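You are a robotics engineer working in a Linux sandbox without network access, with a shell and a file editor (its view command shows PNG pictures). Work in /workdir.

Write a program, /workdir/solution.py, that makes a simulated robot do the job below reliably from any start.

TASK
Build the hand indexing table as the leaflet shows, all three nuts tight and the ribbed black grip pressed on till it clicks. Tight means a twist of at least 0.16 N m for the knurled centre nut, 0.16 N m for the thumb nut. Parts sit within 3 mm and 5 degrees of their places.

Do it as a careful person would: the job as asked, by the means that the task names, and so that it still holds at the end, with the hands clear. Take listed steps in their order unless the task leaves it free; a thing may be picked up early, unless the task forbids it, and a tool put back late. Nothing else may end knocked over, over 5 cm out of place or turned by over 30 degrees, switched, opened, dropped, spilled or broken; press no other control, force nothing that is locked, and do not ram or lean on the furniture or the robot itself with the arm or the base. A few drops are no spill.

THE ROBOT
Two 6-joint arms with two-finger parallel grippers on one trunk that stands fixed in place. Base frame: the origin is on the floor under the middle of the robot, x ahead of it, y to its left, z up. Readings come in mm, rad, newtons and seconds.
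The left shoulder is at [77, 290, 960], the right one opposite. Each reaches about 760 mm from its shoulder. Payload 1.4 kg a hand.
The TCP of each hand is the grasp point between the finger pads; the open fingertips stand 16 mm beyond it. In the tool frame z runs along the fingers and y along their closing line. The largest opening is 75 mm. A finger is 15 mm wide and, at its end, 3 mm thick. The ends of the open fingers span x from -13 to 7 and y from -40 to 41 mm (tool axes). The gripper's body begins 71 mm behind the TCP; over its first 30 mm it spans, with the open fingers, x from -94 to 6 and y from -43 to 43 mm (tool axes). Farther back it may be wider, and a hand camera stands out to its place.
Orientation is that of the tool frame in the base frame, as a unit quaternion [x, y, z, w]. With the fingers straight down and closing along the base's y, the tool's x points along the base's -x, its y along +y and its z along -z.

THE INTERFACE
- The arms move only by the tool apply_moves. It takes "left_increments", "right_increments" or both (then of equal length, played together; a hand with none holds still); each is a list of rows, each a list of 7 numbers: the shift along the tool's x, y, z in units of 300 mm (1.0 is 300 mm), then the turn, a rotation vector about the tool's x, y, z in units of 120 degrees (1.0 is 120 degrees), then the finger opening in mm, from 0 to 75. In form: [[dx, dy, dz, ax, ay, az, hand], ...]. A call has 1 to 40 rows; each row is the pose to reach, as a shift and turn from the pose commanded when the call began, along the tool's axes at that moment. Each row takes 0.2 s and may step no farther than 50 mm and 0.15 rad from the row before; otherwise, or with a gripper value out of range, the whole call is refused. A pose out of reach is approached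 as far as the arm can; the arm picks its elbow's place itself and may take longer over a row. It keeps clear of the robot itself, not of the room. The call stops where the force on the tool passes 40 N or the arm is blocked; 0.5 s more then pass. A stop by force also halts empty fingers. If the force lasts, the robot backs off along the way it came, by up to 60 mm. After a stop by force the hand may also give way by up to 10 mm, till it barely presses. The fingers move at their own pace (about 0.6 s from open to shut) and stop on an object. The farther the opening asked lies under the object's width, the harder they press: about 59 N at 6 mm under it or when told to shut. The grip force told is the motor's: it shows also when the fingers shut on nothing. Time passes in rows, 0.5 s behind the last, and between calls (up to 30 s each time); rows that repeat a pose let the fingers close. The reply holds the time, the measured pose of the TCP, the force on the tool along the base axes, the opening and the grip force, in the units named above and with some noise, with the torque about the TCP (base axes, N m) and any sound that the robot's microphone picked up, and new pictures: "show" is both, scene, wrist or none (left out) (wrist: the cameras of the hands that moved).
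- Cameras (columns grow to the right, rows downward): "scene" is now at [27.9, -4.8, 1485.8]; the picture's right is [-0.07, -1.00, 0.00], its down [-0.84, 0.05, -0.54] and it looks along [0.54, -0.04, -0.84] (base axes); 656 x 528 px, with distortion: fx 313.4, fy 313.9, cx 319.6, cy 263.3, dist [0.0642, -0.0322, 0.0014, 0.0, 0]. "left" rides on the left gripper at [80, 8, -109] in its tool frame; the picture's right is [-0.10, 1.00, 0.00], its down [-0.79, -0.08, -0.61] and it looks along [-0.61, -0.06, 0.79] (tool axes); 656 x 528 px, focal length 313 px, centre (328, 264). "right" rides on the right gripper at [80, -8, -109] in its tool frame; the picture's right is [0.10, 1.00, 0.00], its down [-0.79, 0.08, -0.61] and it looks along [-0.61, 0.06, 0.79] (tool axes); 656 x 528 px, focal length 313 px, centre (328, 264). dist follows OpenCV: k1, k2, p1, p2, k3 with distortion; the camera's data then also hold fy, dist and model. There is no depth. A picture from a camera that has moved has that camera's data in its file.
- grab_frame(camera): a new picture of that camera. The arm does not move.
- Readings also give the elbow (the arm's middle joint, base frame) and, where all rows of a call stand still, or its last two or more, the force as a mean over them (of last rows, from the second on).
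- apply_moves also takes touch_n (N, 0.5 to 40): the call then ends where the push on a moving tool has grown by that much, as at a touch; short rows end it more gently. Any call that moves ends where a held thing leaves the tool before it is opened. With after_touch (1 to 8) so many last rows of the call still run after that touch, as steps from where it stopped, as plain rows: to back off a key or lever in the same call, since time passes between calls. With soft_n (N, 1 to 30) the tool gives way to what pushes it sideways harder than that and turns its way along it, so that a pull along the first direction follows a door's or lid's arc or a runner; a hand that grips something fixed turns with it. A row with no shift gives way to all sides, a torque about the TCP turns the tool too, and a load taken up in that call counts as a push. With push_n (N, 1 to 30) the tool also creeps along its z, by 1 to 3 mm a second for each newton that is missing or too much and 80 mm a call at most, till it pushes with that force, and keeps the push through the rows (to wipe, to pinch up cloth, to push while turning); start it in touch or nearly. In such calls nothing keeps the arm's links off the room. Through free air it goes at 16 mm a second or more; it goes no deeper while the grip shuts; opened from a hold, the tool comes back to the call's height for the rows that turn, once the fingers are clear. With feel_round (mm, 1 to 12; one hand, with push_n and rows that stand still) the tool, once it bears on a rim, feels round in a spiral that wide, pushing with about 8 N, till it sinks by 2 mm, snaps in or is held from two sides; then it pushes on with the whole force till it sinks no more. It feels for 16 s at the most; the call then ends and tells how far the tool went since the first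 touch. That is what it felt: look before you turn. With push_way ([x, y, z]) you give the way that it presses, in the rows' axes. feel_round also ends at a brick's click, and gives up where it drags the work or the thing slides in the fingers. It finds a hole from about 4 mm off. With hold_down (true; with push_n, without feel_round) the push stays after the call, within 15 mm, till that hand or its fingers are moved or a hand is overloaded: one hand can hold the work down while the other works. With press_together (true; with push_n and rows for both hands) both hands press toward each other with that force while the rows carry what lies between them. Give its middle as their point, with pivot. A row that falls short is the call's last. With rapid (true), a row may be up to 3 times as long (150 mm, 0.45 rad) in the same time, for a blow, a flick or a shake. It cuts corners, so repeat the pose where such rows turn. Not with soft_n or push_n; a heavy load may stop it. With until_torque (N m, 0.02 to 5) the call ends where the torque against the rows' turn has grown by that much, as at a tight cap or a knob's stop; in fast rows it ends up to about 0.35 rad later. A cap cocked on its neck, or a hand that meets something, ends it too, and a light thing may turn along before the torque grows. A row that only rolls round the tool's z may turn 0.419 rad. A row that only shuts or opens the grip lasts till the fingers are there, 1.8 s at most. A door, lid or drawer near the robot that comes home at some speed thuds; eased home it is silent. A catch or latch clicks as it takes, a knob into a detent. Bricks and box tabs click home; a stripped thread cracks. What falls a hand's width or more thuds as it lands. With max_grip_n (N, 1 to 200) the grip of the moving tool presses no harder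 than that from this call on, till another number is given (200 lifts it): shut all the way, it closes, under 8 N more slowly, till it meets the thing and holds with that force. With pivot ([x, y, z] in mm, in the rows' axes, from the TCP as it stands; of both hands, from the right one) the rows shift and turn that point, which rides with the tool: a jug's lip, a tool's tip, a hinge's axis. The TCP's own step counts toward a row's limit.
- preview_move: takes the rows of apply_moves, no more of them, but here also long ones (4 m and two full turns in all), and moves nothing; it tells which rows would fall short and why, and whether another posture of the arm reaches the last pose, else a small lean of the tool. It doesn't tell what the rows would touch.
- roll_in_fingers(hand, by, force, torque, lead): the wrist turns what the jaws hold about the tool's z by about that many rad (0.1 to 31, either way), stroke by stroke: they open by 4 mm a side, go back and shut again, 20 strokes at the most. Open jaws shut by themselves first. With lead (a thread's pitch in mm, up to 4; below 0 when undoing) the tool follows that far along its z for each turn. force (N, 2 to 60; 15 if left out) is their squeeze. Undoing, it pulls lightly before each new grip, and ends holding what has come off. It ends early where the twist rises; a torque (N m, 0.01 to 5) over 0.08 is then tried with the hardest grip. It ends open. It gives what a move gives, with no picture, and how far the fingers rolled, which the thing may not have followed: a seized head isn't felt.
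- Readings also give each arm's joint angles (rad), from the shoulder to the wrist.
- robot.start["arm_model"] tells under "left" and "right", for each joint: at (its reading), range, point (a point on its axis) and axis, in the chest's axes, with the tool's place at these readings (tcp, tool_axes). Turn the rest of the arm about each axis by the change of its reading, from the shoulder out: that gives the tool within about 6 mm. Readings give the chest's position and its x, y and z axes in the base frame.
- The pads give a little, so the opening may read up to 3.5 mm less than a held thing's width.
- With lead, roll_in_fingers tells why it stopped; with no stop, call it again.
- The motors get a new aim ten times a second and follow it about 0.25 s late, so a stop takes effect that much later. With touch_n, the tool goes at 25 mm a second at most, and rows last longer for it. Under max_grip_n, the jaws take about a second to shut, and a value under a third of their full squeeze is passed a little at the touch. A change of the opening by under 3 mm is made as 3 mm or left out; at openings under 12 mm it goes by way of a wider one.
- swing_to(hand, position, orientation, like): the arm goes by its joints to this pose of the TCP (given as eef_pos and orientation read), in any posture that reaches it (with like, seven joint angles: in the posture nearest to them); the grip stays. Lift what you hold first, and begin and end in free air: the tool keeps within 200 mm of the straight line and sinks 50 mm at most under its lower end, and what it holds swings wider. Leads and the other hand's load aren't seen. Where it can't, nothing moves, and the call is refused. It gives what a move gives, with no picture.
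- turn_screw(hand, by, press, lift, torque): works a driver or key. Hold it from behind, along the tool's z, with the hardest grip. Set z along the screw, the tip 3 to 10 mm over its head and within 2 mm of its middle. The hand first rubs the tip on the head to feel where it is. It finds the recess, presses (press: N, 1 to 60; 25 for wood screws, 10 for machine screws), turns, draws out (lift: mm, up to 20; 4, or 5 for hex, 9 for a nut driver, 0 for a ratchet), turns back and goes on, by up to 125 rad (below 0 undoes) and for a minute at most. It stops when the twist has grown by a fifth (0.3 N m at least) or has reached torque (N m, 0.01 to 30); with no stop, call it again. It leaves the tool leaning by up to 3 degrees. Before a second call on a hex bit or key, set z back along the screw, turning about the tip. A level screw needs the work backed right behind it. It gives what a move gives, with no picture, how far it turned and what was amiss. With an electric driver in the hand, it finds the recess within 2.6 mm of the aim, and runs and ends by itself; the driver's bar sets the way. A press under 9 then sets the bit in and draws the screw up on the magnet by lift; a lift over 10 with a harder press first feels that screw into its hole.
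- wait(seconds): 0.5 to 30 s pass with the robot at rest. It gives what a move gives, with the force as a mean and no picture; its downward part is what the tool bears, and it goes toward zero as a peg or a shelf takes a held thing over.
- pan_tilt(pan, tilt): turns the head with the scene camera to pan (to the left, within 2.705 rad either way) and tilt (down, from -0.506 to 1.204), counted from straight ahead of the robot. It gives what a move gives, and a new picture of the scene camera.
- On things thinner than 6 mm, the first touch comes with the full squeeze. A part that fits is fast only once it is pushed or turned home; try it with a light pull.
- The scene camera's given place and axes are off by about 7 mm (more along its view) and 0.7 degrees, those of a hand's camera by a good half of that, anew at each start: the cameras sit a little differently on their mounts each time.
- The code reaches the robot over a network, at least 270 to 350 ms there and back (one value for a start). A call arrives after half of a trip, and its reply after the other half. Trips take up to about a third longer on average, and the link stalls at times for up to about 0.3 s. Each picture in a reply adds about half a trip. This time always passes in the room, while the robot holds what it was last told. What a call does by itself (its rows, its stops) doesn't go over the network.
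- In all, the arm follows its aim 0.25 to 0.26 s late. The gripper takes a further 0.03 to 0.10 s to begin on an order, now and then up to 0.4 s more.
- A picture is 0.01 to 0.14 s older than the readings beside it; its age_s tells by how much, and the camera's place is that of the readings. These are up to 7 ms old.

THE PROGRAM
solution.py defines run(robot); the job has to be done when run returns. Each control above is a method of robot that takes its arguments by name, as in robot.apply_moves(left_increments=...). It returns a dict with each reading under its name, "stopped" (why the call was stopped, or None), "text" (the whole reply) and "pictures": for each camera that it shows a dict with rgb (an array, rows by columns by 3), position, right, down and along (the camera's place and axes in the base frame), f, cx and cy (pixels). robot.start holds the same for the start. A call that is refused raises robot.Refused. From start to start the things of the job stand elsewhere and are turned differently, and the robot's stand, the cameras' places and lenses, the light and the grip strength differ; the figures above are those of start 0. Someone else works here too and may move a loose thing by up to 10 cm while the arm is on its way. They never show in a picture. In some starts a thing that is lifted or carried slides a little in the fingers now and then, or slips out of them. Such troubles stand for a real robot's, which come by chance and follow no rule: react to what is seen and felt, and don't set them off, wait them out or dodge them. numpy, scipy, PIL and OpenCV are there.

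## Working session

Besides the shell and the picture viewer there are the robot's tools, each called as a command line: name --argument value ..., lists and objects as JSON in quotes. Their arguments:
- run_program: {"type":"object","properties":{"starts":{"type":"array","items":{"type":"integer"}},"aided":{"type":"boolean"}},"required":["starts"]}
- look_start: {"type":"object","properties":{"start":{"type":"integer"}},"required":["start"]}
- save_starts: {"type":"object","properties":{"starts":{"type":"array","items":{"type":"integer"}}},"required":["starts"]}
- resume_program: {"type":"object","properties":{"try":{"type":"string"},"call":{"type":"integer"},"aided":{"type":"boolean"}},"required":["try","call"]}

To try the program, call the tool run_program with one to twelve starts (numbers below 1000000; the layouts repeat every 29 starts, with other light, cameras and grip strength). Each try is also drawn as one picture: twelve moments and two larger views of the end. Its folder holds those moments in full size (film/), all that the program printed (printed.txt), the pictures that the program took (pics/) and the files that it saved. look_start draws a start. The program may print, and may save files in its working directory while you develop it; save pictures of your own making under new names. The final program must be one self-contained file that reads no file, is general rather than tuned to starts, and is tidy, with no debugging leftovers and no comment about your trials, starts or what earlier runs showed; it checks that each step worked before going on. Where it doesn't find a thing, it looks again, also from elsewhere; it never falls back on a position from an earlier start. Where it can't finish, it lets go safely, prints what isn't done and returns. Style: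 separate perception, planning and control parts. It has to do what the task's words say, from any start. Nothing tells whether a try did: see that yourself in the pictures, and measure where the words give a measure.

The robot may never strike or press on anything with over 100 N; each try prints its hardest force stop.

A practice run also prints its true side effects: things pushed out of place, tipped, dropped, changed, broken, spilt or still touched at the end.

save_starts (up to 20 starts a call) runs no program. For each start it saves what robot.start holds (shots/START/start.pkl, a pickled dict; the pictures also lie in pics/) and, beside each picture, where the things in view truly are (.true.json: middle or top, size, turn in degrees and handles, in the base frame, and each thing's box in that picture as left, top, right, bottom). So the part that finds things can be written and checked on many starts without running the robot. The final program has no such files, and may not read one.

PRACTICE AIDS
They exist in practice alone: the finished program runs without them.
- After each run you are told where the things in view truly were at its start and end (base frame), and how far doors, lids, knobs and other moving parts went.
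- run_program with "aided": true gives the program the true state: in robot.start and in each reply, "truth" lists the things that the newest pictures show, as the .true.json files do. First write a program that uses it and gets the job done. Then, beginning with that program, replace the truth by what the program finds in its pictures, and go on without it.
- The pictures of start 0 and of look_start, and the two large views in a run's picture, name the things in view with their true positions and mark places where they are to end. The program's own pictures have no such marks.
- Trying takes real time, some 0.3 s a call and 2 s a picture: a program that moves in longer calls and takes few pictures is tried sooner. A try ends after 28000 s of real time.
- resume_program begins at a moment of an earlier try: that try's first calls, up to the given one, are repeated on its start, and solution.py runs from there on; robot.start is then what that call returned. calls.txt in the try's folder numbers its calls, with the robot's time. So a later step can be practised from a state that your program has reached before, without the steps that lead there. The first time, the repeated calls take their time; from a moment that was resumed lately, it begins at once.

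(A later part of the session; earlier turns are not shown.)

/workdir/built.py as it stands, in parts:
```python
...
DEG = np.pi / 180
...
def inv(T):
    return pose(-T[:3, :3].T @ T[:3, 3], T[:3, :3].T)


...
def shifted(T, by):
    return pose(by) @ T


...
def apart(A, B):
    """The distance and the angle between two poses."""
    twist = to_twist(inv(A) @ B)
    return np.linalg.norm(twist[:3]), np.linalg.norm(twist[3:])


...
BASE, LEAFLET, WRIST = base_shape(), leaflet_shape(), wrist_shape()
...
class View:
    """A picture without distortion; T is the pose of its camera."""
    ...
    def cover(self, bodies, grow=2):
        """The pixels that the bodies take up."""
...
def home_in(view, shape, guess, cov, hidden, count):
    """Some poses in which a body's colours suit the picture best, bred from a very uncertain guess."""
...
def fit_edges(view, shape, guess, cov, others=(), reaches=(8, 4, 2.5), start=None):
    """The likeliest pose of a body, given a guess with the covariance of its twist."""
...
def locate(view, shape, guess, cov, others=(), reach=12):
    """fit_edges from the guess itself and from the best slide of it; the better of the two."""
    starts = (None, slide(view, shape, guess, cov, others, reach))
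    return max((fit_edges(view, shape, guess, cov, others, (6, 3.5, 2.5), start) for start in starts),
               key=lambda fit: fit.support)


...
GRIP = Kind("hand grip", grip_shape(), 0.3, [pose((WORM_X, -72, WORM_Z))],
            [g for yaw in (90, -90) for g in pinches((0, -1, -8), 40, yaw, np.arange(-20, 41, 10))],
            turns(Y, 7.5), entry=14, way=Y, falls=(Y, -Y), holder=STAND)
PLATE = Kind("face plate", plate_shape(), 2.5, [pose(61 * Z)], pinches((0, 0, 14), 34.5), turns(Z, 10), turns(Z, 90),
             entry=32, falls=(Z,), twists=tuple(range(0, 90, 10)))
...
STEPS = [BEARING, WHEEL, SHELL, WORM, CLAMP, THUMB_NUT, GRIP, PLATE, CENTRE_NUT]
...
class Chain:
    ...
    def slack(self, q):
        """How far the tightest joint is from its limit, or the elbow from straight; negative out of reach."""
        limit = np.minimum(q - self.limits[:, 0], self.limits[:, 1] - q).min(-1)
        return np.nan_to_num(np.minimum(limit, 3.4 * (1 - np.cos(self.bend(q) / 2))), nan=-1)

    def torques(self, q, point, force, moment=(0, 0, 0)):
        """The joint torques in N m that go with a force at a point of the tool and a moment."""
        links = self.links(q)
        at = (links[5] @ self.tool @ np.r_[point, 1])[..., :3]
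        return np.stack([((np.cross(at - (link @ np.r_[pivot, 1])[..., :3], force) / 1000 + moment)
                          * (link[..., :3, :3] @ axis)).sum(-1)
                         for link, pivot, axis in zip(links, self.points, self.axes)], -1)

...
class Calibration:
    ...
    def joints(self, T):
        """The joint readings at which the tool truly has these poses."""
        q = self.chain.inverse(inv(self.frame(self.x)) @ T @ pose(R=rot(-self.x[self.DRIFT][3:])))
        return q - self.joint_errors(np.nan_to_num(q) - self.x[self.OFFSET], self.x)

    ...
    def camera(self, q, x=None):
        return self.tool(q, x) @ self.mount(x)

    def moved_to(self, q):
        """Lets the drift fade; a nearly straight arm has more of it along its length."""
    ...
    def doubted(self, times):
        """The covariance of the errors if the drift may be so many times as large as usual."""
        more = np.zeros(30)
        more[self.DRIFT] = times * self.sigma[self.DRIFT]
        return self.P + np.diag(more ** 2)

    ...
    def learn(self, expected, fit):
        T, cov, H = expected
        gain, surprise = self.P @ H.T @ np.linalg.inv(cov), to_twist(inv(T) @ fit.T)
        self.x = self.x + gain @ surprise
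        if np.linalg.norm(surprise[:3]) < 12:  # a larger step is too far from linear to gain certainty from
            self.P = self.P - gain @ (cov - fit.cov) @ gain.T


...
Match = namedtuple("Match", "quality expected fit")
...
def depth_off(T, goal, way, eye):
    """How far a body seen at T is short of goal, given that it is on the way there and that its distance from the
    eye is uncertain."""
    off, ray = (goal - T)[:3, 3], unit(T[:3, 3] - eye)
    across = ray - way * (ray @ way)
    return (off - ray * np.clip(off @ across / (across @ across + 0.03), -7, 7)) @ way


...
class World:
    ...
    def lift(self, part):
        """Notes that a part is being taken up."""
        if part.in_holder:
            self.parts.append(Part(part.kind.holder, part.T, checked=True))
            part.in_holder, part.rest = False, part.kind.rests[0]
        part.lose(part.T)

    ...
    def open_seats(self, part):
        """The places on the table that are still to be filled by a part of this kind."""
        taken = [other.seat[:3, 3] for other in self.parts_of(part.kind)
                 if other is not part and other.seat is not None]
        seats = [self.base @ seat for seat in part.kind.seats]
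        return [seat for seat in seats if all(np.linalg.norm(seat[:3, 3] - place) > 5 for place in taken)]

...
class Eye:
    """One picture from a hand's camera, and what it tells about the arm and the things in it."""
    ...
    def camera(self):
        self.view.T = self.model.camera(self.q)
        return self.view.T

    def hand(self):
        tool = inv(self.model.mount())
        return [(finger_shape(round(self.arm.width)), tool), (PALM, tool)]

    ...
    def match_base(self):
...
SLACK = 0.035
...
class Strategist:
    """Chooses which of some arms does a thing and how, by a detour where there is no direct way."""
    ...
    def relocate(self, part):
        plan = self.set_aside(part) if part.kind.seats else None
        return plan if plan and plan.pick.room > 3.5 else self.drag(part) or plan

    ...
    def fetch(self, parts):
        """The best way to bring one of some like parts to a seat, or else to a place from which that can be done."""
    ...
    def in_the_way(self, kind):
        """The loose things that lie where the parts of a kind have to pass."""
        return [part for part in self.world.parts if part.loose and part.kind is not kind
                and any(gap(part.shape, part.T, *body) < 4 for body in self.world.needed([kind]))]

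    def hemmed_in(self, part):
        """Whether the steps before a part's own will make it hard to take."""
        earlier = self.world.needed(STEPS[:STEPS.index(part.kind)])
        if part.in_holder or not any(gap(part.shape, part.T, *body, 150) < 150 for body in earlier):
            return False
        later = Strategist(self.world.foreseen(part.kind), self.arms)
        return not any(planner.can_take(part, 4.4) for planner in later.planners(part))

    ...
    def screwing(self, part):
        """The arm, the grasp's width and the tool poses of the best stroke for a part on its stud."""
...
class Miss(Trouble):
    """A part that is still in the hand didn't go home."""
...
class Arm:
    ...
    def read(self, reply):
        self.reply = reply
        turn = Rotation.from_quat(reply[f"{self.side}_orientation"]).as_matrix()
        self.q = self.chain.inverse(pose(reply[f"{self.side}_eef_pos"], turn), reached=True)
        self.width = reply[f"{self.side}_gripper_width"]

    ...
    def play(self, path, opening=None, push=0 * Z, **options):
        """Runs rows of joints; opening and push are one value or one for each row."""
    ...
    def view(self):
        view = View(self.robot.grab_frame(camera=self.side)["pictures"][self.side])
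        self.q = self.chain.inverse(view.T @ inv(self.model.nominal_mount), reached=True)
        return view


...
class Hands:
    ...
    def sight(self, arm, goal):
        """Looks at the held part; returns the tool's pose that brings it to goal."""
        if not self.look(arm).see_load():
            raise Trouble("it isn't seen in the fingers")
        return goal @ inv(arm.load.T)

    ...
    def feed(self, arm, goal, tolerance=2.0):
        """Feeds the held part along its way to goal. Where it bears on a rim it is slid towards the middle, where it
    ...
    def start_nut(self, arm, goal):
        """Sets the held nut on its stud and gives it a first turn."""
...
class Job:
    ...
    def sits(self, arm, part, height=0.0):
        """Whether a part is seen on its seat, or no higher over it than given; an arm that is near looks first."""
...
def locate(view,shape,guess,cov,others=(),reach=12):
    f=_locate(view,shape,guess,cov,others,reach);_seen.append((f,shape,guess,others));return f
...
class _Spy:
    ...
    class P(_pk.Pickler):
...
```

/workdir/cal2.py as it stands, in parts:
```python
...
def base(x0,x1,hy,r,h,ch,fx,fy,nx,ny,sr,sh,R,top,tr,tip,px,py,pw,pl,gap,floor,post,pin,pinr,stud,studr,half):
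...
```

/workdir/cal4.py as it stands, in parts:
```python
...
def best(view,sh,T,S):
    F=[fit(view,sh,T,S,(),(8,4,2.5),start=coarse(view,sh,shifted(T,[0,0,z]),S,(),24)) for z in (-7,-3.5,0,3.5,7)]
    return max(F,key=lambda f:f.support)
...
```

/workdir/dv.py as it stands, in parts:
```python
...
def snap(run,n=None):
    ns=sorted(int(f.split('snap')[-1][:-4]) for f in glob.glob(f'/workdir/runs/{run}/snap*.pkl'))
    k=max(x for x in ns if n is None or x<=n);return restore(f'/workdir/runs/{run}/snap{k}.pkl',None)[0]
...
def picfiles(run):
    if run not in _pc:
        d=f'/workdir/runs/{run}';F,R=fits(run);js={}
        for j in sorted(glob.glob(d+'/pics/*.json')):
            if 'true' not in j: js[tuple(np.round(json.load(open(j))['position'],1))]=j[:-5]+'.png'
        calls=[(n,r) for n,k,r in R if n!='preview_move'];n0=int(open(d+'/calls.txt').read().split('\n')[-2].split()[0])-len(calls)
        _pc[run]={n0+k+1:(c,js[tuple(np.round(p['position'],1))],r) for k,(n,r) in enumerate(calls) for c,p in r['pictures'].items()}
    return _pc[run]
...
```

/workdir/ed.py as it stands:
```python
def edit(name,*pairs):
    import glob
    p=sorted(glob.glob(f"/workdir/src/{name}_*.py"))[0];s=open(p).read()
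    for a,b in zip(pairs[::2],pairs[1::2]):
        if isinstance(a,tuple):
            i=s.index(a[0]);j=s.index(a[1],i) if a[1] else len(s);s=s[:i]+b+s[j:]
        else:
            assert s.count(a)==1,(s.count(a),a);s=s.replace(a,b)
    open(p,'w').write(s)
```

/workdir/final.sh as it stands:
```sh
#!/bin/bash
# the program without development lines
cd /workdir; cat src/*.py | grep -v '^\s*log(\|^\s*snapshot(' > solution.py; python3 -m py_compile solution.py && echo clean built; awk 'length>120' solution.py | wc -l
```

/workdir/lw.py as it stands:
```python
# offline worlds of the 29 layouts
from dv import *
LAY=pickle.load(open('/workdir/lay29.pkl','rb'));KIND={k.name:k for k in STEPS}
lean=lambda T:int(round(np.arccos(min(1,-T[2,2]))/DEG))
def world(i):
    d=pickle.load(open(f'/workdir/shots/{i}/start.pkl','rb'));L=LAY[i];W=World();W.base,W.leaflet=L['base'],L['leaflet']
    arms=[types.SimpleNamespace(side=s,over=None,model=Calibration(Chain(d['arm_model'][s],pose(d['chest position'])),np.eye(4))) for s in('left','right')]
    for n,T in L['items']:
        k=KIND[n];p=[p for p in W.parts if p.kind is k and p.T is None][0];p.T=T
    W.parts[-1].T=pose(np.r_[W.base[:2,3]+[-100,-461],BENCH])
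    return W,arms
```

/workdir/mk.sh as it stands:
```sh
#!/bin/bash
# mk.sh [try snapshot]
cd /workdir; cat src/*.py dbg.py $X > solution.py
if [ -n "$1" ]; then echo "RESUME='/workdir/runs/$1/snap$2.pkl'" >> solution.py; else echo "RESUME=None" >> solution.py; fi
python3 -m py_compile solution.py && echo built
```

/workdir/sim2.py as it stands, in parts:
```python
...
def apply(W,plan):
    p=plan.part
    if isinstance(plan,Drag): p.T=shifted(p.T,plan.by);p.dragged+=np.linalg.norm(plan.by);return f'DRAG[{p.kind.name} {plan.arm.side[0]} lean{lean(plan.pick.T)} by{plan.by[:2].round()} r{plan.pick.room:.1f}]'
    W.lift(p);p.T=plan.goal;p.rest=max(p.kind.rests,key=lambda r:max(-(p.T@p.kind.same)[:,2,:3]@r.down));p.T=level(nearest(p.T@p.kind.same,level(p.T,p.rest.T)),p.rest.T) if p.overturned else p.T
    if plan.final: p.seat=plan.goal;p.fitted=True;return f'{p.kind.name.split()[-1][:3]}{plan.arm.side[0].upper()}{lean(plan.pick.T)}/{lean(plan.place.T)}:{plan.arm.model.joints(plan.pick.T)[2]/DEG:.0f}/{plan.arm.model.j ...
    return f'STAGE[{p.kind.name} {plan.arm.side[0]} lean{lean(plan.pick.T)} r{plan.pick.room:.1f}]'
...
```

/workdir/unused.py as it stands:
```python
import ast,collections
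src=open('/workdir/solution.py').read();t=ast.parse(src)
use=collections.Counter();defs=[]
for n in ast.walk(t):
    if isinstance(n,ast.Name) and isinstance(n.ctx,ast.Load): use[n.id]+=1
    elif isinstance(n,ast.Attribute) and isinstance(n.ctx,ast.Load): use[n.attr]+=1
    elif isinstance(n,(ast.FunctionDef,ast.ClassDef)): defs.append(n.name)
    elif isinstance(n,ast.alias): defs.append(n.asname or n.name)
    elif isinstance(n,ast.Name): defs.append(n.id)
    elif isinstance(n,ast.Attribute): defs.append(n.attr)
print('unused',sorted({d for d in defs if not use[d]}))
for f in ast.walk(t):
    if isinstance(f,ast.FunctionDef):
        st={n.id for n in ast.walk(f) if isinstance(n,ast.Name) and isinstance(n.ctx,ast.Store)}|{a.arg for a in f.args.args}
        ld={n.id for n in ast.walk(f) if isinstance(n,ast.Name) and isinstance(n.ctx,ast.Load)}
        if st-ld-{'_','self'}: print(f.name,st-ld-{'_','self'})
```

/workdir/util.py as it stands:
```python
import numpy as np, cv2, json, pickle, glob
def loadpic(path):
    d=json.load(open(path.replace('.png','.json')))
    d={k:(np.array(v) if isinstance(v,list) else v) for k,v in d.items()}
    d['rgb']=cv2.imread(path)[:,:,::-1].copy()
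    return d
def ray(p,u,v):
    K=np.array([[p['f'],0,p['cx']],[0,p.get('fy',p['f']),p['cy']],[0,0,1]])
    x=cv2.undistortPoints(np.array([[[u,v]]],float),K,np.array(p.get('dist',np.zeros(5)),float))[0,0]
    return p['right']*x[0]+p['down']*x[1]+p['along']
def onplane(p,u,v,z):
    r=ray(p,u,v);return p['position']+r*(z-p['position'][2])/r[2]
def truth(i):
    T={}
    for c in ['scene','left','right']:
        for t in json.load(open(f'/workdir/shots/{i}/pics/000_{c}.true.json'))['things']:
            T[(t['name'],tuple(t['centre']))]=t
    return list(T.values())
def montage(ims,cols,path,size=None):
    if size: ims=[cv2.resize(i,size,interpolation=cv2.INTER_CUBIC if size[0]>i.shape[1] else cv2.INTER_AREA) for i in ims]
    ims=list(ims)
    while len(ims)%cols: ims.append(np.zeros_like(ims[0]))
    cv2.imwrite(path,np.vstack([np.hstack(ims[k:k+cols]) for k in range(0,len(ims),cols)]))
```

```bash
cd /workdir && export OMP_NUM_THREADS=1 OPENBLAS_NUM_THREADS=1 && cp src_bak_2150/*.py src/ && python3 - <<'E'
from ed import edit
edit('e',('''    def slack(self, q):''','''    def torques('''),'',
'''    def mount(self, x=None):
''','''    def slack(self, q):
        """How far the tightest joint is from its limit, or the elbow from straight; negative out of reach. The
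        larger an arm's errors are, the more its elbow has to stay bent for the hand to be steady."""
        chain, reserve = self.chain, 0.22 * DEG * np.linalg.norm(self.x[self.FOOT][:2])
        limit = np.minimum(q - chain.limits[:, 0], chain.limits[:, 1] - q).min(-1)
        bend = np.maximum(q[..., 2] - chain.at[2] + chain.crook - reserve, 0)
        return np.nan_to_num(np.minimum(limit, 3.4 * (1 - np.cos(bend / 2))), nan=-1)

    def mount(self, x=None):
''',
'''    def expect(self, seen, noise):
''','''    def doubted(self, times):
        """The covariance of the errors if the drift may be so many times as large as usual."""
        more = np.zeros(30)
        more[self.DRIFT] = times * self.sigma[self.DRIFT]
        return self.P + np.diag(more ** 2)

    def expect(self, seen, noise):
''')
edit('g','slack = self.model.chain.slack(q)','slack = self.model.slack(q)','if self.model.chain.slack(higher) > 0:','if self.model.slack(higher) > SLACK / 2:')
edit('i','path = path[arm.chain.slack(path) > min(0.01, arm.chain.slack(arm.q) - 0.005)]','path = path[arm.model.slack(path) > min(SLACK / 2, arm.model.slack(arm.q) - 0.008)]',
'''                if short < 5 and depth_off(arm.T @ arm.load.T, goal, way, eye) < tolerance:
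''','''                if np.hypot(short, np.linalg.norm(aside)) < 7 and short < 5 and depth_off(
                        arm.T @ arm.load.T, goal, way, eye) < tolerance:
''' if 0 else '''                near = short < 5 and np.linalg.norm(aside) < 6
                if near and depth_off(arm.T @ arm.load.T, goal, way, eye) < tolerance:
''',
('''        way = arm.load.part.kind.way
        self.feed(arm, shifted(goal, -7 * way))''','''    def start_nut('''),
'''        part, way = arm.load.part, GRIP.way
        self.feed(arm, shifted(goal, -7 * way))
        ramp_up_and_down = np.interp(range(12), [-1, 4, 6, 11], [0, 1, 1, 0])[:, None]
        for force in (4, 18, 24, 30):
            q = arm.model.joints(self.sight(arm, goal))
            with suppress(Stopped):
                arm.play(np.array([q] * 12), push=force * ramp_up_and_down * way, max_grip_n=200)
            if part.clicked:
                print(f"{GRIP.name}: it has clicked on")
                return
        raise Miss("it doesn't click on")

''')
edit('h','''        self.width = reply[f"{self.side}_gripper_width"]
''','''        self.width = reply[f"{self.side}_gripper_width"]
        if self.load and any(sound in str(reply.get("heard")) for sound in ("snap", "click")):
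            self.load.part.clicked = True
''')
edit('f','''    fitted: bool = False
''','''    clicked: bool = False  # whether it has been heard to snap home
    fitted: bool = False
''',
('''    def see_base(self):''','''    def match(self, part'''),'''    def match_base(self):
        expected, others = self.expect(self.world.base), self.others()
        T, cov, _ = expected
        fits = [locate(self.view, BASE, T, cov, others)]
        if np.trace(cov[:3, :3]) > 4 ** 2:
            fits.append(locate(self.view, BASE, T, cov, others, 30))
            fits += [fit_edges(self.view, BASE, T, cov, self.hand(), (20, 12, 6, 3.5, 2.5), rough)
                     for rough in home_in(self.view, BASE, T, cov, self.view.cover(self.hand()), 3)]
        fit = max(fits, key=lambda fit: fit.support)
        return Match(fit.support, expected, fit)

    def see_base(self):
        """Corrects the arm's model by the base; tells whether it was seen well. Where the base should be in view and
        isn't at its place in the picture, it is sought more widely."""
        match, usual = self.match_base(), self.model.P
        missing = match.quality <= 0.35 and match.fit.count > 250
        if missing:
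            self.model.P = self.model.doubted(7)
            match = self.match_base()
        if match.quality > 0.35 and match.fit.count > 120:
            self.model.learn(match.expected, match.fit)
            return True
        self.model.P, self.astray = usual, missing
        return False

''',
'''        self.model.moved_to(self.q)

''','''        self.astray = False  # whether the base has been sought in vain where it should show
        self.model.moved_to(self.q)

''',
'''        if best.count <= 30 or best.support < max(0.22, askew.support - 0.16):
''','''        if self.astray or best.count <= 30 or best.support < max(0.22, askew.support - 0.16):
''')
edit('j','''                if self.sits(None, part, kind.entry if kind.squeeze else 0):
''','''                if (kind is not GRIP or part.clicked) and self.sits(None, part, kind.entry if kind.squeeze else 0):
''')
E
grep -n "slack\|is_fast" src/*.py; grep -h "heard" runs/041_*/log.txt | cut -d']' -f2- | sed 's/[0-9.]\+/N/g' | sort | uniq -c
cat > t55.py <<'E'
from dv import *
rng=np.random.default_rng(int(sys.argv[1]))
for run in sys.argv[2:]:
    F,R=fits(run);S=[f for f in F if f['what']=='see_seated']
    for f in S[1::3]:
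        n=f['n'];ns=sorted(int(x.split('snap')[-1][:-4]) for x in glob.glob(f'runs/{run}/snap*.pkl'));J=snap(run,min([k for k in ns if k>=n],default=n))
        side,file,_=picfiles(run)[n];arm=J.hands.arms[side=='right'];arm.width=f['width'];arm.load=None
        v=View(util.loadpic(file));arm.q=f['q'];M=arm.model
        e=Eye(arm,v,J.world);e.see_base();c=e.camera.copy();x,P=M.x.copy(),M.P.copy();out=''
        for d in (6,12,60):
            M.x,M.P=x.copy(),P.copy();e=Eye(arm,v,J.world);a=rng.uniform(0,6.3);M.x[24:26]+=d*np.array([np.cos(a),np.sin(a)]);t=time.time()
            ok=e.see_base();out+=f' | {d}: {ok} {e.astray} left {apart(e.camera,c)[0]:.1f} {time.time()-t:.1f}s'
        print(run[-3:],n,f['name'],out,flush=True)
E
(timeout 120 python3 t55.py 1 041_start150 041_start153 > a.txt & timeout 120 python3 t55.py 2 041_start154 041_start156 > b.txt; wait); cat a.txt b.txt
```

```text
src/e_arm_model.py:98:    def slack(self, q):
src/g_planning.py:58:        slack = self.model.slack(q)
src/g_planning.py:59:        cost = 0.04 / np.maximum(slack, 0.01) + 0.05 * q[..., 5] ** 2 + 0.3 * (q[..., 4] - np.pi / 2) ** 2
src/g_planning.py:60:        return np.where(slack > SLACK, cost, np.inf)
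src/g_planning.py:201:            if self.model.slack(higher) > SLACK / 2:
src/i_skills.py:223:    def is_fast(arm, way):
src/i_skills.py:257:        if not self.is_fast(arm, -Z):
src/i_skills.py:361:            path = path[arm.model.slack(path) > min(SLACK / 2, arm.model.slack(arm.q) - 0.008)]
     11  apply_moves {'heard': 'snap'}
150 176 worm wheel  | 6: True False left 0.8 0.4s | 12: True False left 0.2 1.6s | 60: False True left 60.2 1.5s
150 280 worm shaft  | 6: True False left 0.7 0.3s | 12: True False left 3.6 1.3s | 60: False True left 60.0 1.2s
150 357 thumb nut  | 6: True False left 1.1 0.4s | 12: True False left 0.2 1.7s | 60: False True left 59.8 1.7s
150 470 thumb nut  | 6: True False left 0.1 1.7s | 12: True False left 0.3 1.5s | 60: False True left 60.1 1.5s
150 550 centre nut  | 6: True False left 1.5 0.4s | 12: True False left 2.3 1.7s | 60: False True left 59.8 1.6s
153 174 worm wheel  | 6: True False left 1.1 0.4s | 12: True False left 0.2 1.8s | 60: False True left 59.9 1.6s
153 253 worm shaft  | 6: True False left 0.6 0.2s | 12: True False left 0.5 1.2s | 60: False True left 60.2 0.7s
153 322 thumb nut  | 6: True False left 1.2 0.3s | 12: True False left 0.3 1.4s | 60: False True left 60.0 1.1s
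153 468 thumb nut  | 6: True False left 1.5 1.6s | 12: True False left 0.5 1.3s | 60: False True left 59.8 1.4s
153 491 hand grip  | 6: True False left 0.9 0.4s | 12: True False left 0.3 1.7s | 60: False True left 60.2 1.1s
153 604 centre nut  | 6: False False left 6.0 0.2s | 12: False False left 12.0 0.2s | 60: False False left 60.0 0.2s
154 127 worm wheel  | 6: True False left 1.1 0.4s | 12: True False left 0.3 1.8s | 60: True False left 1.0 1.6s
154 216 worm shaft  | 6: True False left 1.6 0.3s | 12: True False left 0.4 1.3s | 60: False True left 60.0 0.9s
154 303 thumb nut  | 6: True False left 1.1 0.4s | 12: True False left 0.4 1.8s | 60: False True left 60.1 1.6s
154 435 thumb nut  | 6: True False left 0.8 0.4s | 12: True False left 0.5 1.7s | 60: False True left 60.0 1.5s
154 514 centre nut  | 6: True False left 2.4 1.6s | 12: False True left 11.9 1.4s | 60: False True left 59.9 1.4s
156 103 worm wheel  | 6: True False left 0.8 0.4s | 12: True False left 0.1 1.6s | 60: False True left 59.8 1.4s
156 173 worm shaft  | 6: True False left 0.9 0.4s | 12: True False left 0.1 1.6s | 60: False True left 59.9 1.5s
156 322 thumb nut  | 6: True False left 1.2 0.3s | 12: True False left 0.2 1.5s | 60: False True left 59.9 1.4s
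156 487 thumb nut  | 6: True False left 1.2 0.4s | 12: True False left 0.4 1.3s | 60: False True left 60.0 1.4s
156 567 centre nut  | 6: True False left 1.1 1.5s | 12: False True left 12.3 1.4s | 60: False True left 60.3 1.6s
```

```bash
cd /workdir && export OMP_NUM_THREADS=1 OPENBLAS_NUM_THREADS=1 && cat > sim3.py <<'E'
import sys
args=sys.argv[1:];sys.argv=sys.argv[:1]
src=open('sim2.py').read().split('for i in map')[0];exec(src)
for a in args:
    run,scale=a.split(':');i=int(run.split('start')[1])%29
    J=snap(run);W,arms=world(i)
    for arm,real in zip(arms,J.hands.arms):
        arm.model.x=real.model.x.copy();arm.model.x[24:]=0
        for sl in (slice(6,12),slice(18,24)): arm.model.x[sl]*=float(scale)
    # the room as the head saw it
    D=J.world.base@inv(W.base)
    if float(scale)==1:
        W.base,W.leaflet=D@W.base,D@W.leaflet
        for p in W.parts: p.T=D@p.T
    S=Strategist(W,arms);out=[];t=time.time()
    for p in W.parts[:-1]:
        for _ in range(3):
            if S.hemmed_in(p):
                plan=S.relocate(p);out.append('early '+(apply(W,plan) if plan else 'NONE '+p.kind.name))
                if not plan: break
    for k in STEPS:
        for _ in range(8):
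            ps=[p for p in W.parts if p.kind is k and not p.fitted]
            if not ps: break
            bl=[S.relocate(p) or out.append('STUCK '+p.kind.name) for p in S.in_the_way(k)];plan=next(filter(None,bl),None) or S.fetch(ps)
            if not plan:
                out.append('NOWAY '+k.name)
                for p in ps: W.lift(p);p.T=p.seat=W.open_seats(p)[0];p.fitted=True
            else:
                out.append(apply(W,plan))
                if plan.part.fitted and (k.squeeze or k is PLATE):
                    s=S.screwing(plan.part);out.append(f'<{s[0].side[0]}{len(s[2])}>' if s else 'NOSCREW')
    print(a,i,[arm.model.x[18:20].round() for arm in arms],'%.0fs'%(time.time()-t),*out,flush=True)
E
(timeout 200 python3 sim3.py 041_start140:1 041_start155:1 041_start155:2 035_start110:2 035_start109:2 > a.txt & timeout 200 python3 sim3.py 041_start149:1 036_start116:2.5 036_start112:2.5 041_start151:2.5 035_start101:2.5 > b.txt; wait); cat a.txt b.txt
```

```text
041_start140:1 24 [array([27., 11.]), array([46.,  8.])] 17s beaL25/25:113/95 wheL0/0:126/72 sheR20/20:87/51 STAGE[half shell l lean30 r6.0] sheR45/45:144/47 shaL46/25:53/102 claR25/25:99/59 claL45/45:50/100 nutL0/0:81/82 <l27> nutL0/0:57/74 <l27> griR8/38:87/81 plaL0/0:99/66 <l27> nutL10/10:115/61 <l27>
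041_start155:1 10 [array([20.,  1.]), array([22., -5.])] 13s beaL25/25:112/59 wheL30/30:49/69 sheR15/15:102/53 sheR30/30:81/51 shaR31/61:83/131 claL20/20:98/64 claR20/20:102/54 nutR15/15:112/56 <r27> nutR30/30:95/49 <l27> griR8/30:64/89 plaL25/25:100/53 <l17> nutL30/30:92/50 <l16>
041_start155:2 10 [array([39.,  2.]), array([ 43., -10.])] 14s beaL25/25:120/74 wheL25/25:56/72 sheR10/10:106/55 sheR25/25:87/51 shaR30/36:87/113 claR15/15:103/61 claL20/20:108/78 nutR10/10:112/60 <r27> nutR25/25:96/54 <l27> griR8/30:78/95 plaL10/10:74/55 <l18> nutL25/25:95/57 <l18>
035_start110:2 23 [array([ 39., -12.]), array([ 30., -27.])] 14s beaL25/25:149/75 wheL10/10:103/59 sheR15/15:100/52 sheL25/25:115/94 shaL45/37:70/79 claL5/5:79/67 claR15/15:94/58 nutL5/5:86/67 <l27> nutR15/15:107/56 <l27> griR8/30:64/86 plaL20/20:70/59 <l19> nutL20/20:107/50 <l18>
035_start109:2 22 [array([ 26., -12.]), array([ 22., -12.])] 17s early DRAG[half shell l lean0 by[-28. -28.] r8.0] beaL25/25:59/87 wheL5/5:79/70 sheL10/10:102/82 sheL15/15:97/77 shaR53/68:78/114 claL0/0:123/56 claL5/5:107/86 nutL0/0:55/68 <l27> nutR30/30:135/46 <l27> griR15/37:52/63 plaL5/5:112/68 <l27> nutL15/15:97/58 <l27>
041_start149:1 4 [array([-10.,  15.]), array([-40.,   5.])] 21s DRAG[thrust bearing l lean30 by[24. -1.] r8.0] beaL40/40:39/99 wheL10/10:95/59 STAGE[half shell r lean35 r6.0] sheL10/10:76/69 STAGE[half shell r lean10 r6.0] sheL10/10:75/50 shaR48/48:65/88 claL5/5:64/70 claL15/15:58/68 nutL45/45:46/98 <l27> STAGE[thumb nut r lean5 r6.0] nutL5/5:73/67 <l27> griR10/46:90/78 plaL10/10:64/56 <l21> nutL20/20:142/49 <l19>
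036_start116:2.5 0 [array([-17., -31.]), array([ 19., -31.])] 20s early STAGE[saddle clamp r lean40 r3.9] beaL25/25:115/55 wheL30/30:76/66 sheR20/20:128/57 STAGE[half shell l lean30 r6.0] sheR35/35:128/49 shaR53/75:97/124 claL15/15:111/52 claR20/20:83/48 nutL10/10:84/55 <l27> nutR15/15:102/49 <r22> griR8/30:117/82 plaL30/30:92/63 <l16> nutL35/35:143/53 <l16>
036_start112:2.5 25 [array([-32., -26.]), array([ -6., -36.])] 12s beaL25/25:52/65 wheL25/25:103/63 sheL10/10:112/57 sheL15/15:101/54 shaL53/37:42/91 claL0/0:95/60 claL25/25:52/54 nutL10/10:117/64 <l27> nutL30/30:47/80 <l27> griR12/46:49/71 plaL30/30:56/70 <l18> nutL30/30:107/55 <l18>
041_start151:2.5 6 [array([32.,  7.]), array([6., 1.])] 26s early DRAG[half shell r lean35 by[-39. -10.] r8.0] early DRAG[half shell l lean20 by[ 3. 40.] r8.0] early DRAG[half shell l lean15 by[13. 38.] r8.0] beaL25/25:109/78 wheL10/10:70/61 STAGE[half shell r lean40 r6.0] sheL10/10:87/74 STAGE[half shell l lean25 r6.0] sheL10/10:87/52 shaR46/61:132/121 claL5/5:120/83 claL10/10:96/50 nutL5/5:63/71 <l27> nutR20/20:132/46 <l27> griR8/38:95/81 plaL10/10:76/58 <l20> nutL20/20:147/52 <l20>
035_start101:2.5 14 [array([33.,  5.]), array([-44.,   4.])] 13s beaL20/20:122/70 wheL5/5:84/69 sheR15/15:107/52 sheR30/30:121/51 shaR52/60:130/127 claR5/5:109/59 claL25/25:54/97 nutR15/15:71/57 <l27> nutR30/30:60/56 <l27> DRAG[worm's cradle r lean10 by[ 26. -25.] r8.0] griR15/30:60/88 plaL5/5:97/66 <l27> nutL15/15:104/57 <l26>
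```

```bash
cd /workdir && python3 unused.py; ./mk.sh
```

```text
unused ['_', '__init__', '__post_init__', 'run']
built
```

run_program --starts '[169,149]'

```text
start 169: the program ran to its end; ended at 1826 s after 680 calls; force stops 0; side effects: none; picture: runs/048_start169/film.png
truly, at the start (base frame, mm): thrust bearing middle [480.0, 239.0, 748.0], turned -41.0 degrees; worm wheel middle [316.0, 364.0, 755.0], turned -29.0 degrees; slotted face plate middle [362.0, 96.0, 753.0], turned 139.0 degrees; worm shaft middle [548.0, -59.0, 760.0], turned -2.0 degrees; half shell middle [511.0, -191.0, 748.0], turned 27.0 degrees; saddle clamp middle [624.0, 8.0, 748.0], turned -173.0 degrees; half shell middle [607.0, 149.0, 748.0], turned -67.0 degrees; saddle clamp middle [487.0, -67.0, 748.0], turned 30.0 degrees; thumb nut middle [288.0, -37.0, 747.0], turned 170.0 degrees; thumb nut middle [312.0, -148.0, 747.0], turned -133.0 degrees; knurled centre nut middle [409.0, 316.0, 747.0], turned 155.0 degrees; ribbed hand grip middle [383.0, -42.0, 764.0], turned -126.0 degrees; brown sample mailer left front ear middle [315.0, -513.0, 741.0], turned to -0.0 degrees (shut 90.0, open 0.0); brown sample mailer left inner wall middle [400.0, -437.0, 741.0], turned to 0.0 degrees (shut 90.0, open 0.0); brown sample mailer left wall top middle [400.0, -470.0, 741.0], turned to 0.0 degrees (shut 90.0, open 0.0); sample gear middle [405.0, -338.0, 749.0], turned -90.0 degrees
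truly, at the end (base frame, mm): thrust bearing middle [505.0, 123.0, 762.0], turned 117.0 degrees; worm wheel middle [505.0, 123.0, 786.0], turned -167.0 degrees; slotted face plate middle [505.0, 123.0, 814.0], turned 90.0 degrees; worm shaft middle [461.0, 114.0, 777.0], turned 180.0 degrees; half shell middle [461.0, 79.0, 769.0], turned 90.0 degrees; saddle clamp middle [461.0, 167.0, 785.0], turned 90.0 degrees; half shell middle [461.0, 167.0, 769.0], turned -90.0 degrees; saddle clamp middle [461.0, 79.0, 785.0], turned 89.0 degrees; thumb nut middle [444.0, 167.0, 800.0], turned -44.0 degrees; thumb nut middle [444.0, 79.0, 800.0], turned 127.0 degrees; knurled centre nut middle [505.0, 123.0, 834.0], turned 84.0 degrees; ribbed hand grip middle [461.0, 51.0, 777.0], turned 0.0 degrees; brown sample mailer left front ear middle [315.0, -513.0, 741.0], turned to -0.0 degrees (shut 90.0, open 0.0); brown sample mailer left inner wall middle [400.0, -437.0, 741.0], turned to 0.0 degrees (shut 90.0, open 0.0); brown sample mailer left wall top middle [400.0, -470.0, 741.0], turned to 0.0 degrees (shut 90.0, open 0.0); sample gear middle [405.0, -338.0, 749.0], turned -90.0 degrees
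truly, parts that move: brown sample mailer left front ear turns from 90 (shut) to 0 (open) degrees: -0 at the start, -0 to -0 on the way, -0 at the end; brown sample mailer left inner wall turns from 90 (shut) to 0 (open) degrees: 0 at the start, 0 to 0 on the way, 0 at the end; brown sample mailer left wall top turns from 90 (shut) to 0 (open) degrees: 0 at the start, 0 to 0 on the way, 0 at the end; brown sample mailer left outer wall turns from 90 (shut) to 0 (open) degrees: -0 at the start, -0 to -0 on the way, -0 at the end
half shell: it stays 6 mm short of its seat
half shell: the right hand is held off its way
thumb nut: tight, it withstands 0.29 N m
thumb nut: tight, it withstands 0.40 N m
hand grip: it has clicked on
centre nut: tight, it withstands 0.26 N m
The table is built.

start 149: the program ran to its end; ended at 1554 s after 561 calls; force stops 0; side effects: none; picture: runs/048_start149/film.png
truly, at the start (base frame, mm): thrust bearing middle [640.0, 121.0, 748.0], turned 72.0 degrees; worm wheel middle [331.0, 130.0, 755.0], turned 137.0 degrees; slotted face plate middle [478.0, 300.0, 753.0], turned -57.0 degrees; worm shaft middle [634.0, -93.0, 760.0], turned 27.0 degrees; half shell middle [657.0, -269.0, 748.0], turned 8.0 degrees; saddle clamp middle [455.0, 15.0, 748.0], turned 71.0 degrees; half shell middle [472.0, -59.0, 748.0], turned -17.0 degrees; saddle clamp middle [587.0, 223.0, 748.0], turned 77.0 degrees; thumb nut middle [546.0, -144.0, 747.0], turned 108.0 degrees; thumb nut middle [545.0, -231.0, 747.0], turned -158.0 degrees; knurled centre nut middle [346.0, 286.0, 747.0], turned -35.0 degrees; ribbed hand grip middle [442.0, -193.0, 764.0], turned -73.0 degrees; brown sample mailer left front ear middle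 [365.0, -513.0, 741.0], turned to -0.0 degrees (shut 90.0, open 0.0); brown sample mailer front wall middle [364.0, -633.0, 741.0], turned to 0.0 degrees (shut 90.0, open 0.0); brown sample mailer left wall top middle [450.0, -470.0, 741.0], turned to 0.0 degrees (shut 90.0, open 0.0); brown sample mailer left outer wall middle [450.0, -504.0, 741.0], turned to -0.0 degrees (shut 90.0, open 0.0)
truly, at the end (base frame, mm): thrust bearing middle [555.0, 123.0, 762.0], turned 99.0 degrees; worm wheel middle [555.0, 123.0, 786.0], turned -108.0 degrees; slotted face plate middle [555.0, 123.0, 814.0], turned 0.0 degrees; worm shaft middle [511.0, 114.0, 777.0], turned 0.0 degrees; half shell middle [511.0, 79.0, 769.0], turned 90.0 degrees; saddle clamp middle [512.0, 167.0, 785.0], turned 90.0 degrees; half shell middle [512.0, 167.0, 769.0], turned -90.0 degrees; saddle clamp middle [511.0, 79.0, 785.0], turned 90.0 degrees; thumb nut middle [494.0, 167.0, 800.0], turned -95.0 degrees; thumb nut middle [494.0, 79.0, 800.0], turned -6.0 degrees; knurled centre nut middle [555.0, 123.0, 834.0], turned -141.0 degrees; ribbed hand grip middle [511.0, 51.0, 777.0], turned 0.0 degrees; brown sample mailer left front ear middle [365.0, -513.0, 741.0], turned to -0.0 degrees (shut 90.0, open 0.0); brown sample mailer left inner wall middle [450.0, -437.0, 741.0], turned to 0.0 degrees (shut 90.0, open 0.0); brown sample mailer left wall top middle [450.0, -470.0, 741.0], turned to 0.0 degrees (shut 90.0, open 0.0); brown sample mailer left outer wall middle [450.0, -504.0, 741.0], turned to -0.0 degrees (shut 90.0, open 0.0)
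truly, parts that move: brown sample mailer left front ear turns from 90 (shut) to 0 (open) degrees: -0 at the start, -0 to -0 on the way, -0 at the end; brown sample mailer front wall turns from 90 (shut) to 0 (open) degrees: 0 at the start, 0 to 0 on the way, 0 at the end; brown sample mailer left wall top turns from 90 (shut) to 0 (open) degrees: 0 at the start, 0 to 0 on the way, 0 at the end; brown sample mailer left outer wall turns from 90 (shut) to 0 (open) degrees: -0 at the start, -0 to -0 on the way, -0 at the end; brown sample mailer left inner wall turns from 90 (shut) to 0 (open) degrees: 0 at the start, 0 to 0 on the way, 0 at the end; brown sample mailer left lid wing turns from 90 (shut) to 0 (open) degrees: 0 at the start, 0 to 0 on the way, 0 at the end
thumb nut: tight, it withstands 0.28 N m
thumb nut: tight, it withstands 0.30 N m
hand grip: it has clicked on
centre nut: tight, it withstands 0.29 N m
The table is built.
```

```bash
cd /workdir && export OMP_NUM_THREADS=1 OPENBLAS_NUM_THREADS=1; cp -r src src_bak_2300; L=runs/048_start169/log.txt; n=$(grep -n "TROUBLE" $L | head -1 | cut -d: -f1); grep -n "==\|TROUBLE" $L | cut -c1-120 | head -20; sed -n "$((n-62)),$((n+6))p" $L | grep -v "see_load" | cut -c1-190; python3 - <<'E'
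from dv import *
for run in ('048_start169','048_start149'):
    F,R=fits(run);J=snap(run);print([a.model.x[18:21].round() for a in J.hands.arms])
    for s in ('left','right'): print(s,sorted((round(f['q'][2]/DEG),f['n'],round(float(f['support']),2)) for f in F if f['what']=='see_base' and f['side']==s)[:12])
E
```

```text
70:[46] == thrust bearing left final lean 20 t 136.0
106:[80] == worm wheel left final lean 0 t 218.7
135:[108] == half shell right final lean 20 t 291.8
157:[129] == half shell left STAGE lean 30 t 341.0
175:[147] == half shell right final lean 45 t 383.2
298:[234] TROUBLE the right hand is held off its way
328:[251] == half shell right final lean 45 t 636.3
358:[275] == worm shaft left final lean 52 t 696.5
385:[296] == saddle clamp right final lean 20 t 745.4
410:[318] == saddle clamp left final lean 40 t 796.6
438:[340] == thumb nut left final lean 0 t 849.5
495:[418] == thumb nut left final lean 0 t 1110.2
566:[533] == hand grip right final lean 8 t 1427.2
603:[563] == face plate left final lean 0 t 1494.0
639:[594] == centre nut left final lean 5 t 1566.1
[192] see_base right base ok sup [0.51] n 944 d [-1.    0.69 -0.27 -0.06  0.09 -0.09] cam moved [ 0.81 -0.86  0.07] 0.3s
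[192]    feed 14 depth 10.6 aside [ 0.8 -0.9  0. ] f 2.50 off 10.5
[195] see_base right base ok sup [0.51] n 935 d [ 0.66 -0.33  0.09  0.09 -0.15 -0.06] cam moved [-0.54  0.24  0.18] 0.3s
[195]    feed 0 depth 7.4 aside [ 0.8 -0.5  0. ] f 2.50 off 7.4
[197] see_base right base ok sup [0.51] n 924 d [ 0.45 -2.    0.05  0.01  0.01 -0.06] cam moved [-0.39  1.76 -0.06] 0.3s
[197]    feed 1 depth 7.3 aside [ 0.8 -0.4  0. ] f 2.50 off 7.2
[199] see_base right base ok sup [0.51] n 925 d [ 0.58 -1.2  -0.19 -0.02 -0.03 -0.1 ] cam moved [-0.51  0.9   0.24] 0.3s
[199]    feed 2 depth 7.3 aside [ 0.9 -0.6  0. ] f 2.50 off 7.2
[201] see_base right base ok sup [0.51] n 948 d [-0.32  1.   -0.5   0.02  0.01 -0.04] cam moved [ 0.26 -1.01  0.39] 0.3s
[201]    feed 3 depth 7.5 aside [ 1.5 -0.7  0. ] f 2.50 off 7.4
[203] see_base right base ok sup [0.5] n 941 d [ 0.29 -2.02  0.23 -0.05 -0.01 -0.05] cam moved [-0.25  1.76 -0.17] 0.3s
[203]    feed 4 depth 7.5 aside [ 1.  -0.5  0. ] f 2.50 off 7.3
[205] see_base right base ok sup [0.5] n 937 d [ 0.73 -0.62  0.27  0.03 -0.05 -0.08] cam moved [-0.64  0.44 -0.13] 0.3s
[205]    feed 5 depth 7.5 aside [ 1.2 -0.5  0. ] f 2.50 off 7.3
[207] see_base right base ok sup [0.5] n 921 d [-0.44  1.06 -1.25 -0.    0.06 -0.07] cam moved [ 0.35 -1.13  0.97] 0.3s
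[207]    feed 6 depth 7.3 aside [ 1.9 -0.7  0. ] f 2.50 off 7.1
[209] see_base right base ok sup [0.52] n 952 d [ 0.65 -1.58  0.66  0.04 -0.08 -0.04] cam moved [-0.55  1.42 -0.43] 0.3s
[209]    feed 7 depth 7.3 aside [ 1.  -0.5  0. ] f 2.50 off 7.2
[211] see_base right base ok sup [0.5] n 929 d [ 0.53 -1.24  0.31  0.01 -0.04 -0.07] cam moved [-0.47  1.02 -0.19] 0.3s
[211]    feed 8 depth 7.3 aside [ 1.1 -0.5  0. ] f 2.50 off 7.1
[213] see_base right base ok sup [0.5] n 929 d [-1.05  1.18 -1.85  0.03  0.06  0.05] cam moved [ 0.95 -0.99  1.46] 0.3s
[213]    feed 9 depth 6.9 aside [ 1.6 -0.7  0. ] f 2.50 off 6.7
[215] see_base right base ok sup [0.5] n 988 d [ 1.33 -1.66  1.18  0.01 -0.09 -0.08] cam moved [-1.17  1.4  -0.84] 0.3s
[215]    feed 10 depth 7.1 aside [ 0.7 -0.5  0. ] f 2.50 off 7.1
[217] see_base right base ok sup [0.49] n 910 d [-0.02 -1.18 -0.15 -0.05  0.05 -0.03] cam moved [0.01 1.02 0.05] 0.3s
[217]    feed 11 depth 6.9 aside [ 1.  -0.5  0. ] f 2.50 off 6.8
[219] see_base right base ok sup [0.51] n 928 d [-1.01  1.69 -1.64  0.02  0.08  0.01] cam moved [ 0.88 -1.54  1.25] 0.3s
[219]    feed 12 depth 6.7 aside [ 1.7 -0.8  0. ] f 2.50 off 6.5
[221] see_base right base ok sup [0.49] n 954 d [ 1.32 -2.28  1.    0.01 -0.03 -0.12] cam moved [-1.19  1.9  -0.8 ] 0.3s
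[221]    feed 13 depth 6.8 aside [ 0.7 -0.5  0. ] f 2.50 off 6.8
[223] see_base right base ok sup [0.49] n 910 d [-0.7   0.02 -0.46 -0.08  0.09 -0.05] cam moved [ 0.57 -0.16  0.24] 0.2s
[223]    feed 14 depth 6.8 aside [ 1.6 -0.7  0. ] f 2.50 off 6.7
[225] see_base right base ok sup [0.51] n 932 d [-0.4   1.08 -1.82  0.08  0.05  0.01] cam moved [ 0.37 -0.96  1.46] 0.3s
[225]    feed 15 depth 6.5 aside [ 1.6 -0.6  0. ] f 2.50 off 6.4
[227] see_base right base ok sup [0.48] n 968 d [ 1.09 -2.78  1.   -0.02 -0.03 -0.06] cam moved [-0.96  2.46 -0.8 ] 0.3s
[227]    feed 16 depth 6.6 aside [ 0.4 -0.4  0. ] f 2.50 off 6.6
[229] see_base right base ok sup [0.51] n 1027 d [-2.65  4.35 -0.17 -0.1   0.08 -0.05] cam moved [ 2.23 -4.23  0.01] 0.3s
[229]    feed 17 depth 7.1 aside [ 3. -1.  0.] f 2.50 off 6.8
[231] see_base right base ok sup [0.5] n 914 d [ 0.32 -1.27 -1.26  0.12  0.03  0.1 ] cam moved [-0.22  1.47  1.01] 0.3s
[231]    feed 18 depth 6.3 aside [ 1.2 -0.3  0. ] f 2.50 off 6.2
[233] see_base right base ok sup [0.49] n 1052 d [ 0.71  0.21  3.84 -0.07 -0.14 -0.01] cam moved [-0.69 -0.25 -3.03] 0.3s
[234] TROUBLE the right hand is held off its way
[236] see_base right base ok sup [0.52] n 936 d [-0.35  0.72 -0.39  0.06 -0.11  0.02] cam moved [ 0.37 -0.6   0.53] 0.3s
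[237]   travel right 3 off 2.3
[238] see_base right base ok sup [0.55] n 940 d [-0.13  0.47 -1.52 -0.08  0.04  0.07] cam moved [-0.19 -0.33  0.77] 0.3s
[243]   travel right 1 off 2.2
[array([ 9., -8.,  1.]), array([ 25., -10.,  -3.])]
left [(30, 325, 0.55), (41, 38, 0.65), (43, 5, 0.59), (46, 614, 0.54), (48, 137, 0.66), (48, 320, 0.5), (48, 592, 0.54), (48, 679, 0.59), (53, 131, 0.61), (53, 602, 0.58), (53, 616, 0.59), (54, 677, 0.52)]
right [(38, 24, 0.57), (38, 308, 0.49), (39, 306, 0.5), (41, 311, 0.51), (41, 315, 0.52), (44, 155, 0.45), (46, 117, 0.52), (46, 259, 0.45), (46, 265, 0.47), (47, 261, 0.46), (48, 263, 0.47), (49, 18, 0.53)]
[array([-10.,  16.,   3.]), array([-40.,   4.,   6.])]
left [(30, 504, 0.53), (35, 13, 0.53), (41, 428, 0.64), (42, 67, 0.58), (43, 184, 0.57), (43, 364, 0.68), (45, 200, 0.56), (45, 479, 0.55), (46, 94, 0.55), (46, 366, 0.66), (46, 492, 0.43), (48, 9, 0.57)]
right [(37, 290, 0.56), (44, 22, 0.53), (45, 20, 0.57), (51, 120, 0.78), (53, 112, 0.55), (54, 18, 0.52), (55, 114, 0.65), (56, 210, 0.71), (57, 278, 0.55), (59, 16, 0.14), (59, 24, 0.57), (60, 282, 0.56)]
```

```bash
cd /workdir && ./final.sh && cp solution.py solution_049.py && diff solution_045.py solution.py | grep -c '^[<>]'; grep -n "log(\|snapshot\|open(\|pickle\|truth" solution.py; head -40 solution.py
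```

```text
clean built
0
66
413:        r, g, b = cv2.split(np.log(cv2.GaussianBlur(self.rgb.astype(np.float32), (0, 0), 0.6) + 8))
415:        blown = ramp(np.minimum(r, g), np.log(240), np.log(255))
416:        lit = (g > min(np.log(50), np.median(g))) & (blown == 0)
424:        clipped = ramp(r, np.log(240), np.log(255))
from collections import Counter, namedtuple
from contextlib import contextmanager, suppress
from copy import copy
from dataclasses import dataclass, field
from functools import cached_property, lru_cache
from itertools import compress, islice, product

import cv2
import numpy as np
from scipy.spatial import ConvexHull
from scipy.spatial.transform import Rotation

DEG = np.pi / 180
X, Y, Z = np.eye(3)


# ======================================================================================
# Geometry: poses are 4 x 4 matrices in mm; a twist is [shift, rotation vector]
# ======================================================================================

def unit(v):
    return v / np.maximum(np.linalg.norm(v, axis=-1, keepdims=True), 1e-12)


def rot(vector):
    vector = np.asarray(vector, float)
    return Rotation.from_rotvec(vector.reshape(-1, 3)).as_matrix().reshape(vector.shape + (3,))


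def rotvec(R):
    return Rotation.from_matrix(R).as_rotvec()


def pose(p=(0, 0, 0), R=None):
    T = np.eye(4)
    T[:3, 3] = p
    if R is not None:
        T[:3, :3] = R
    return T
```

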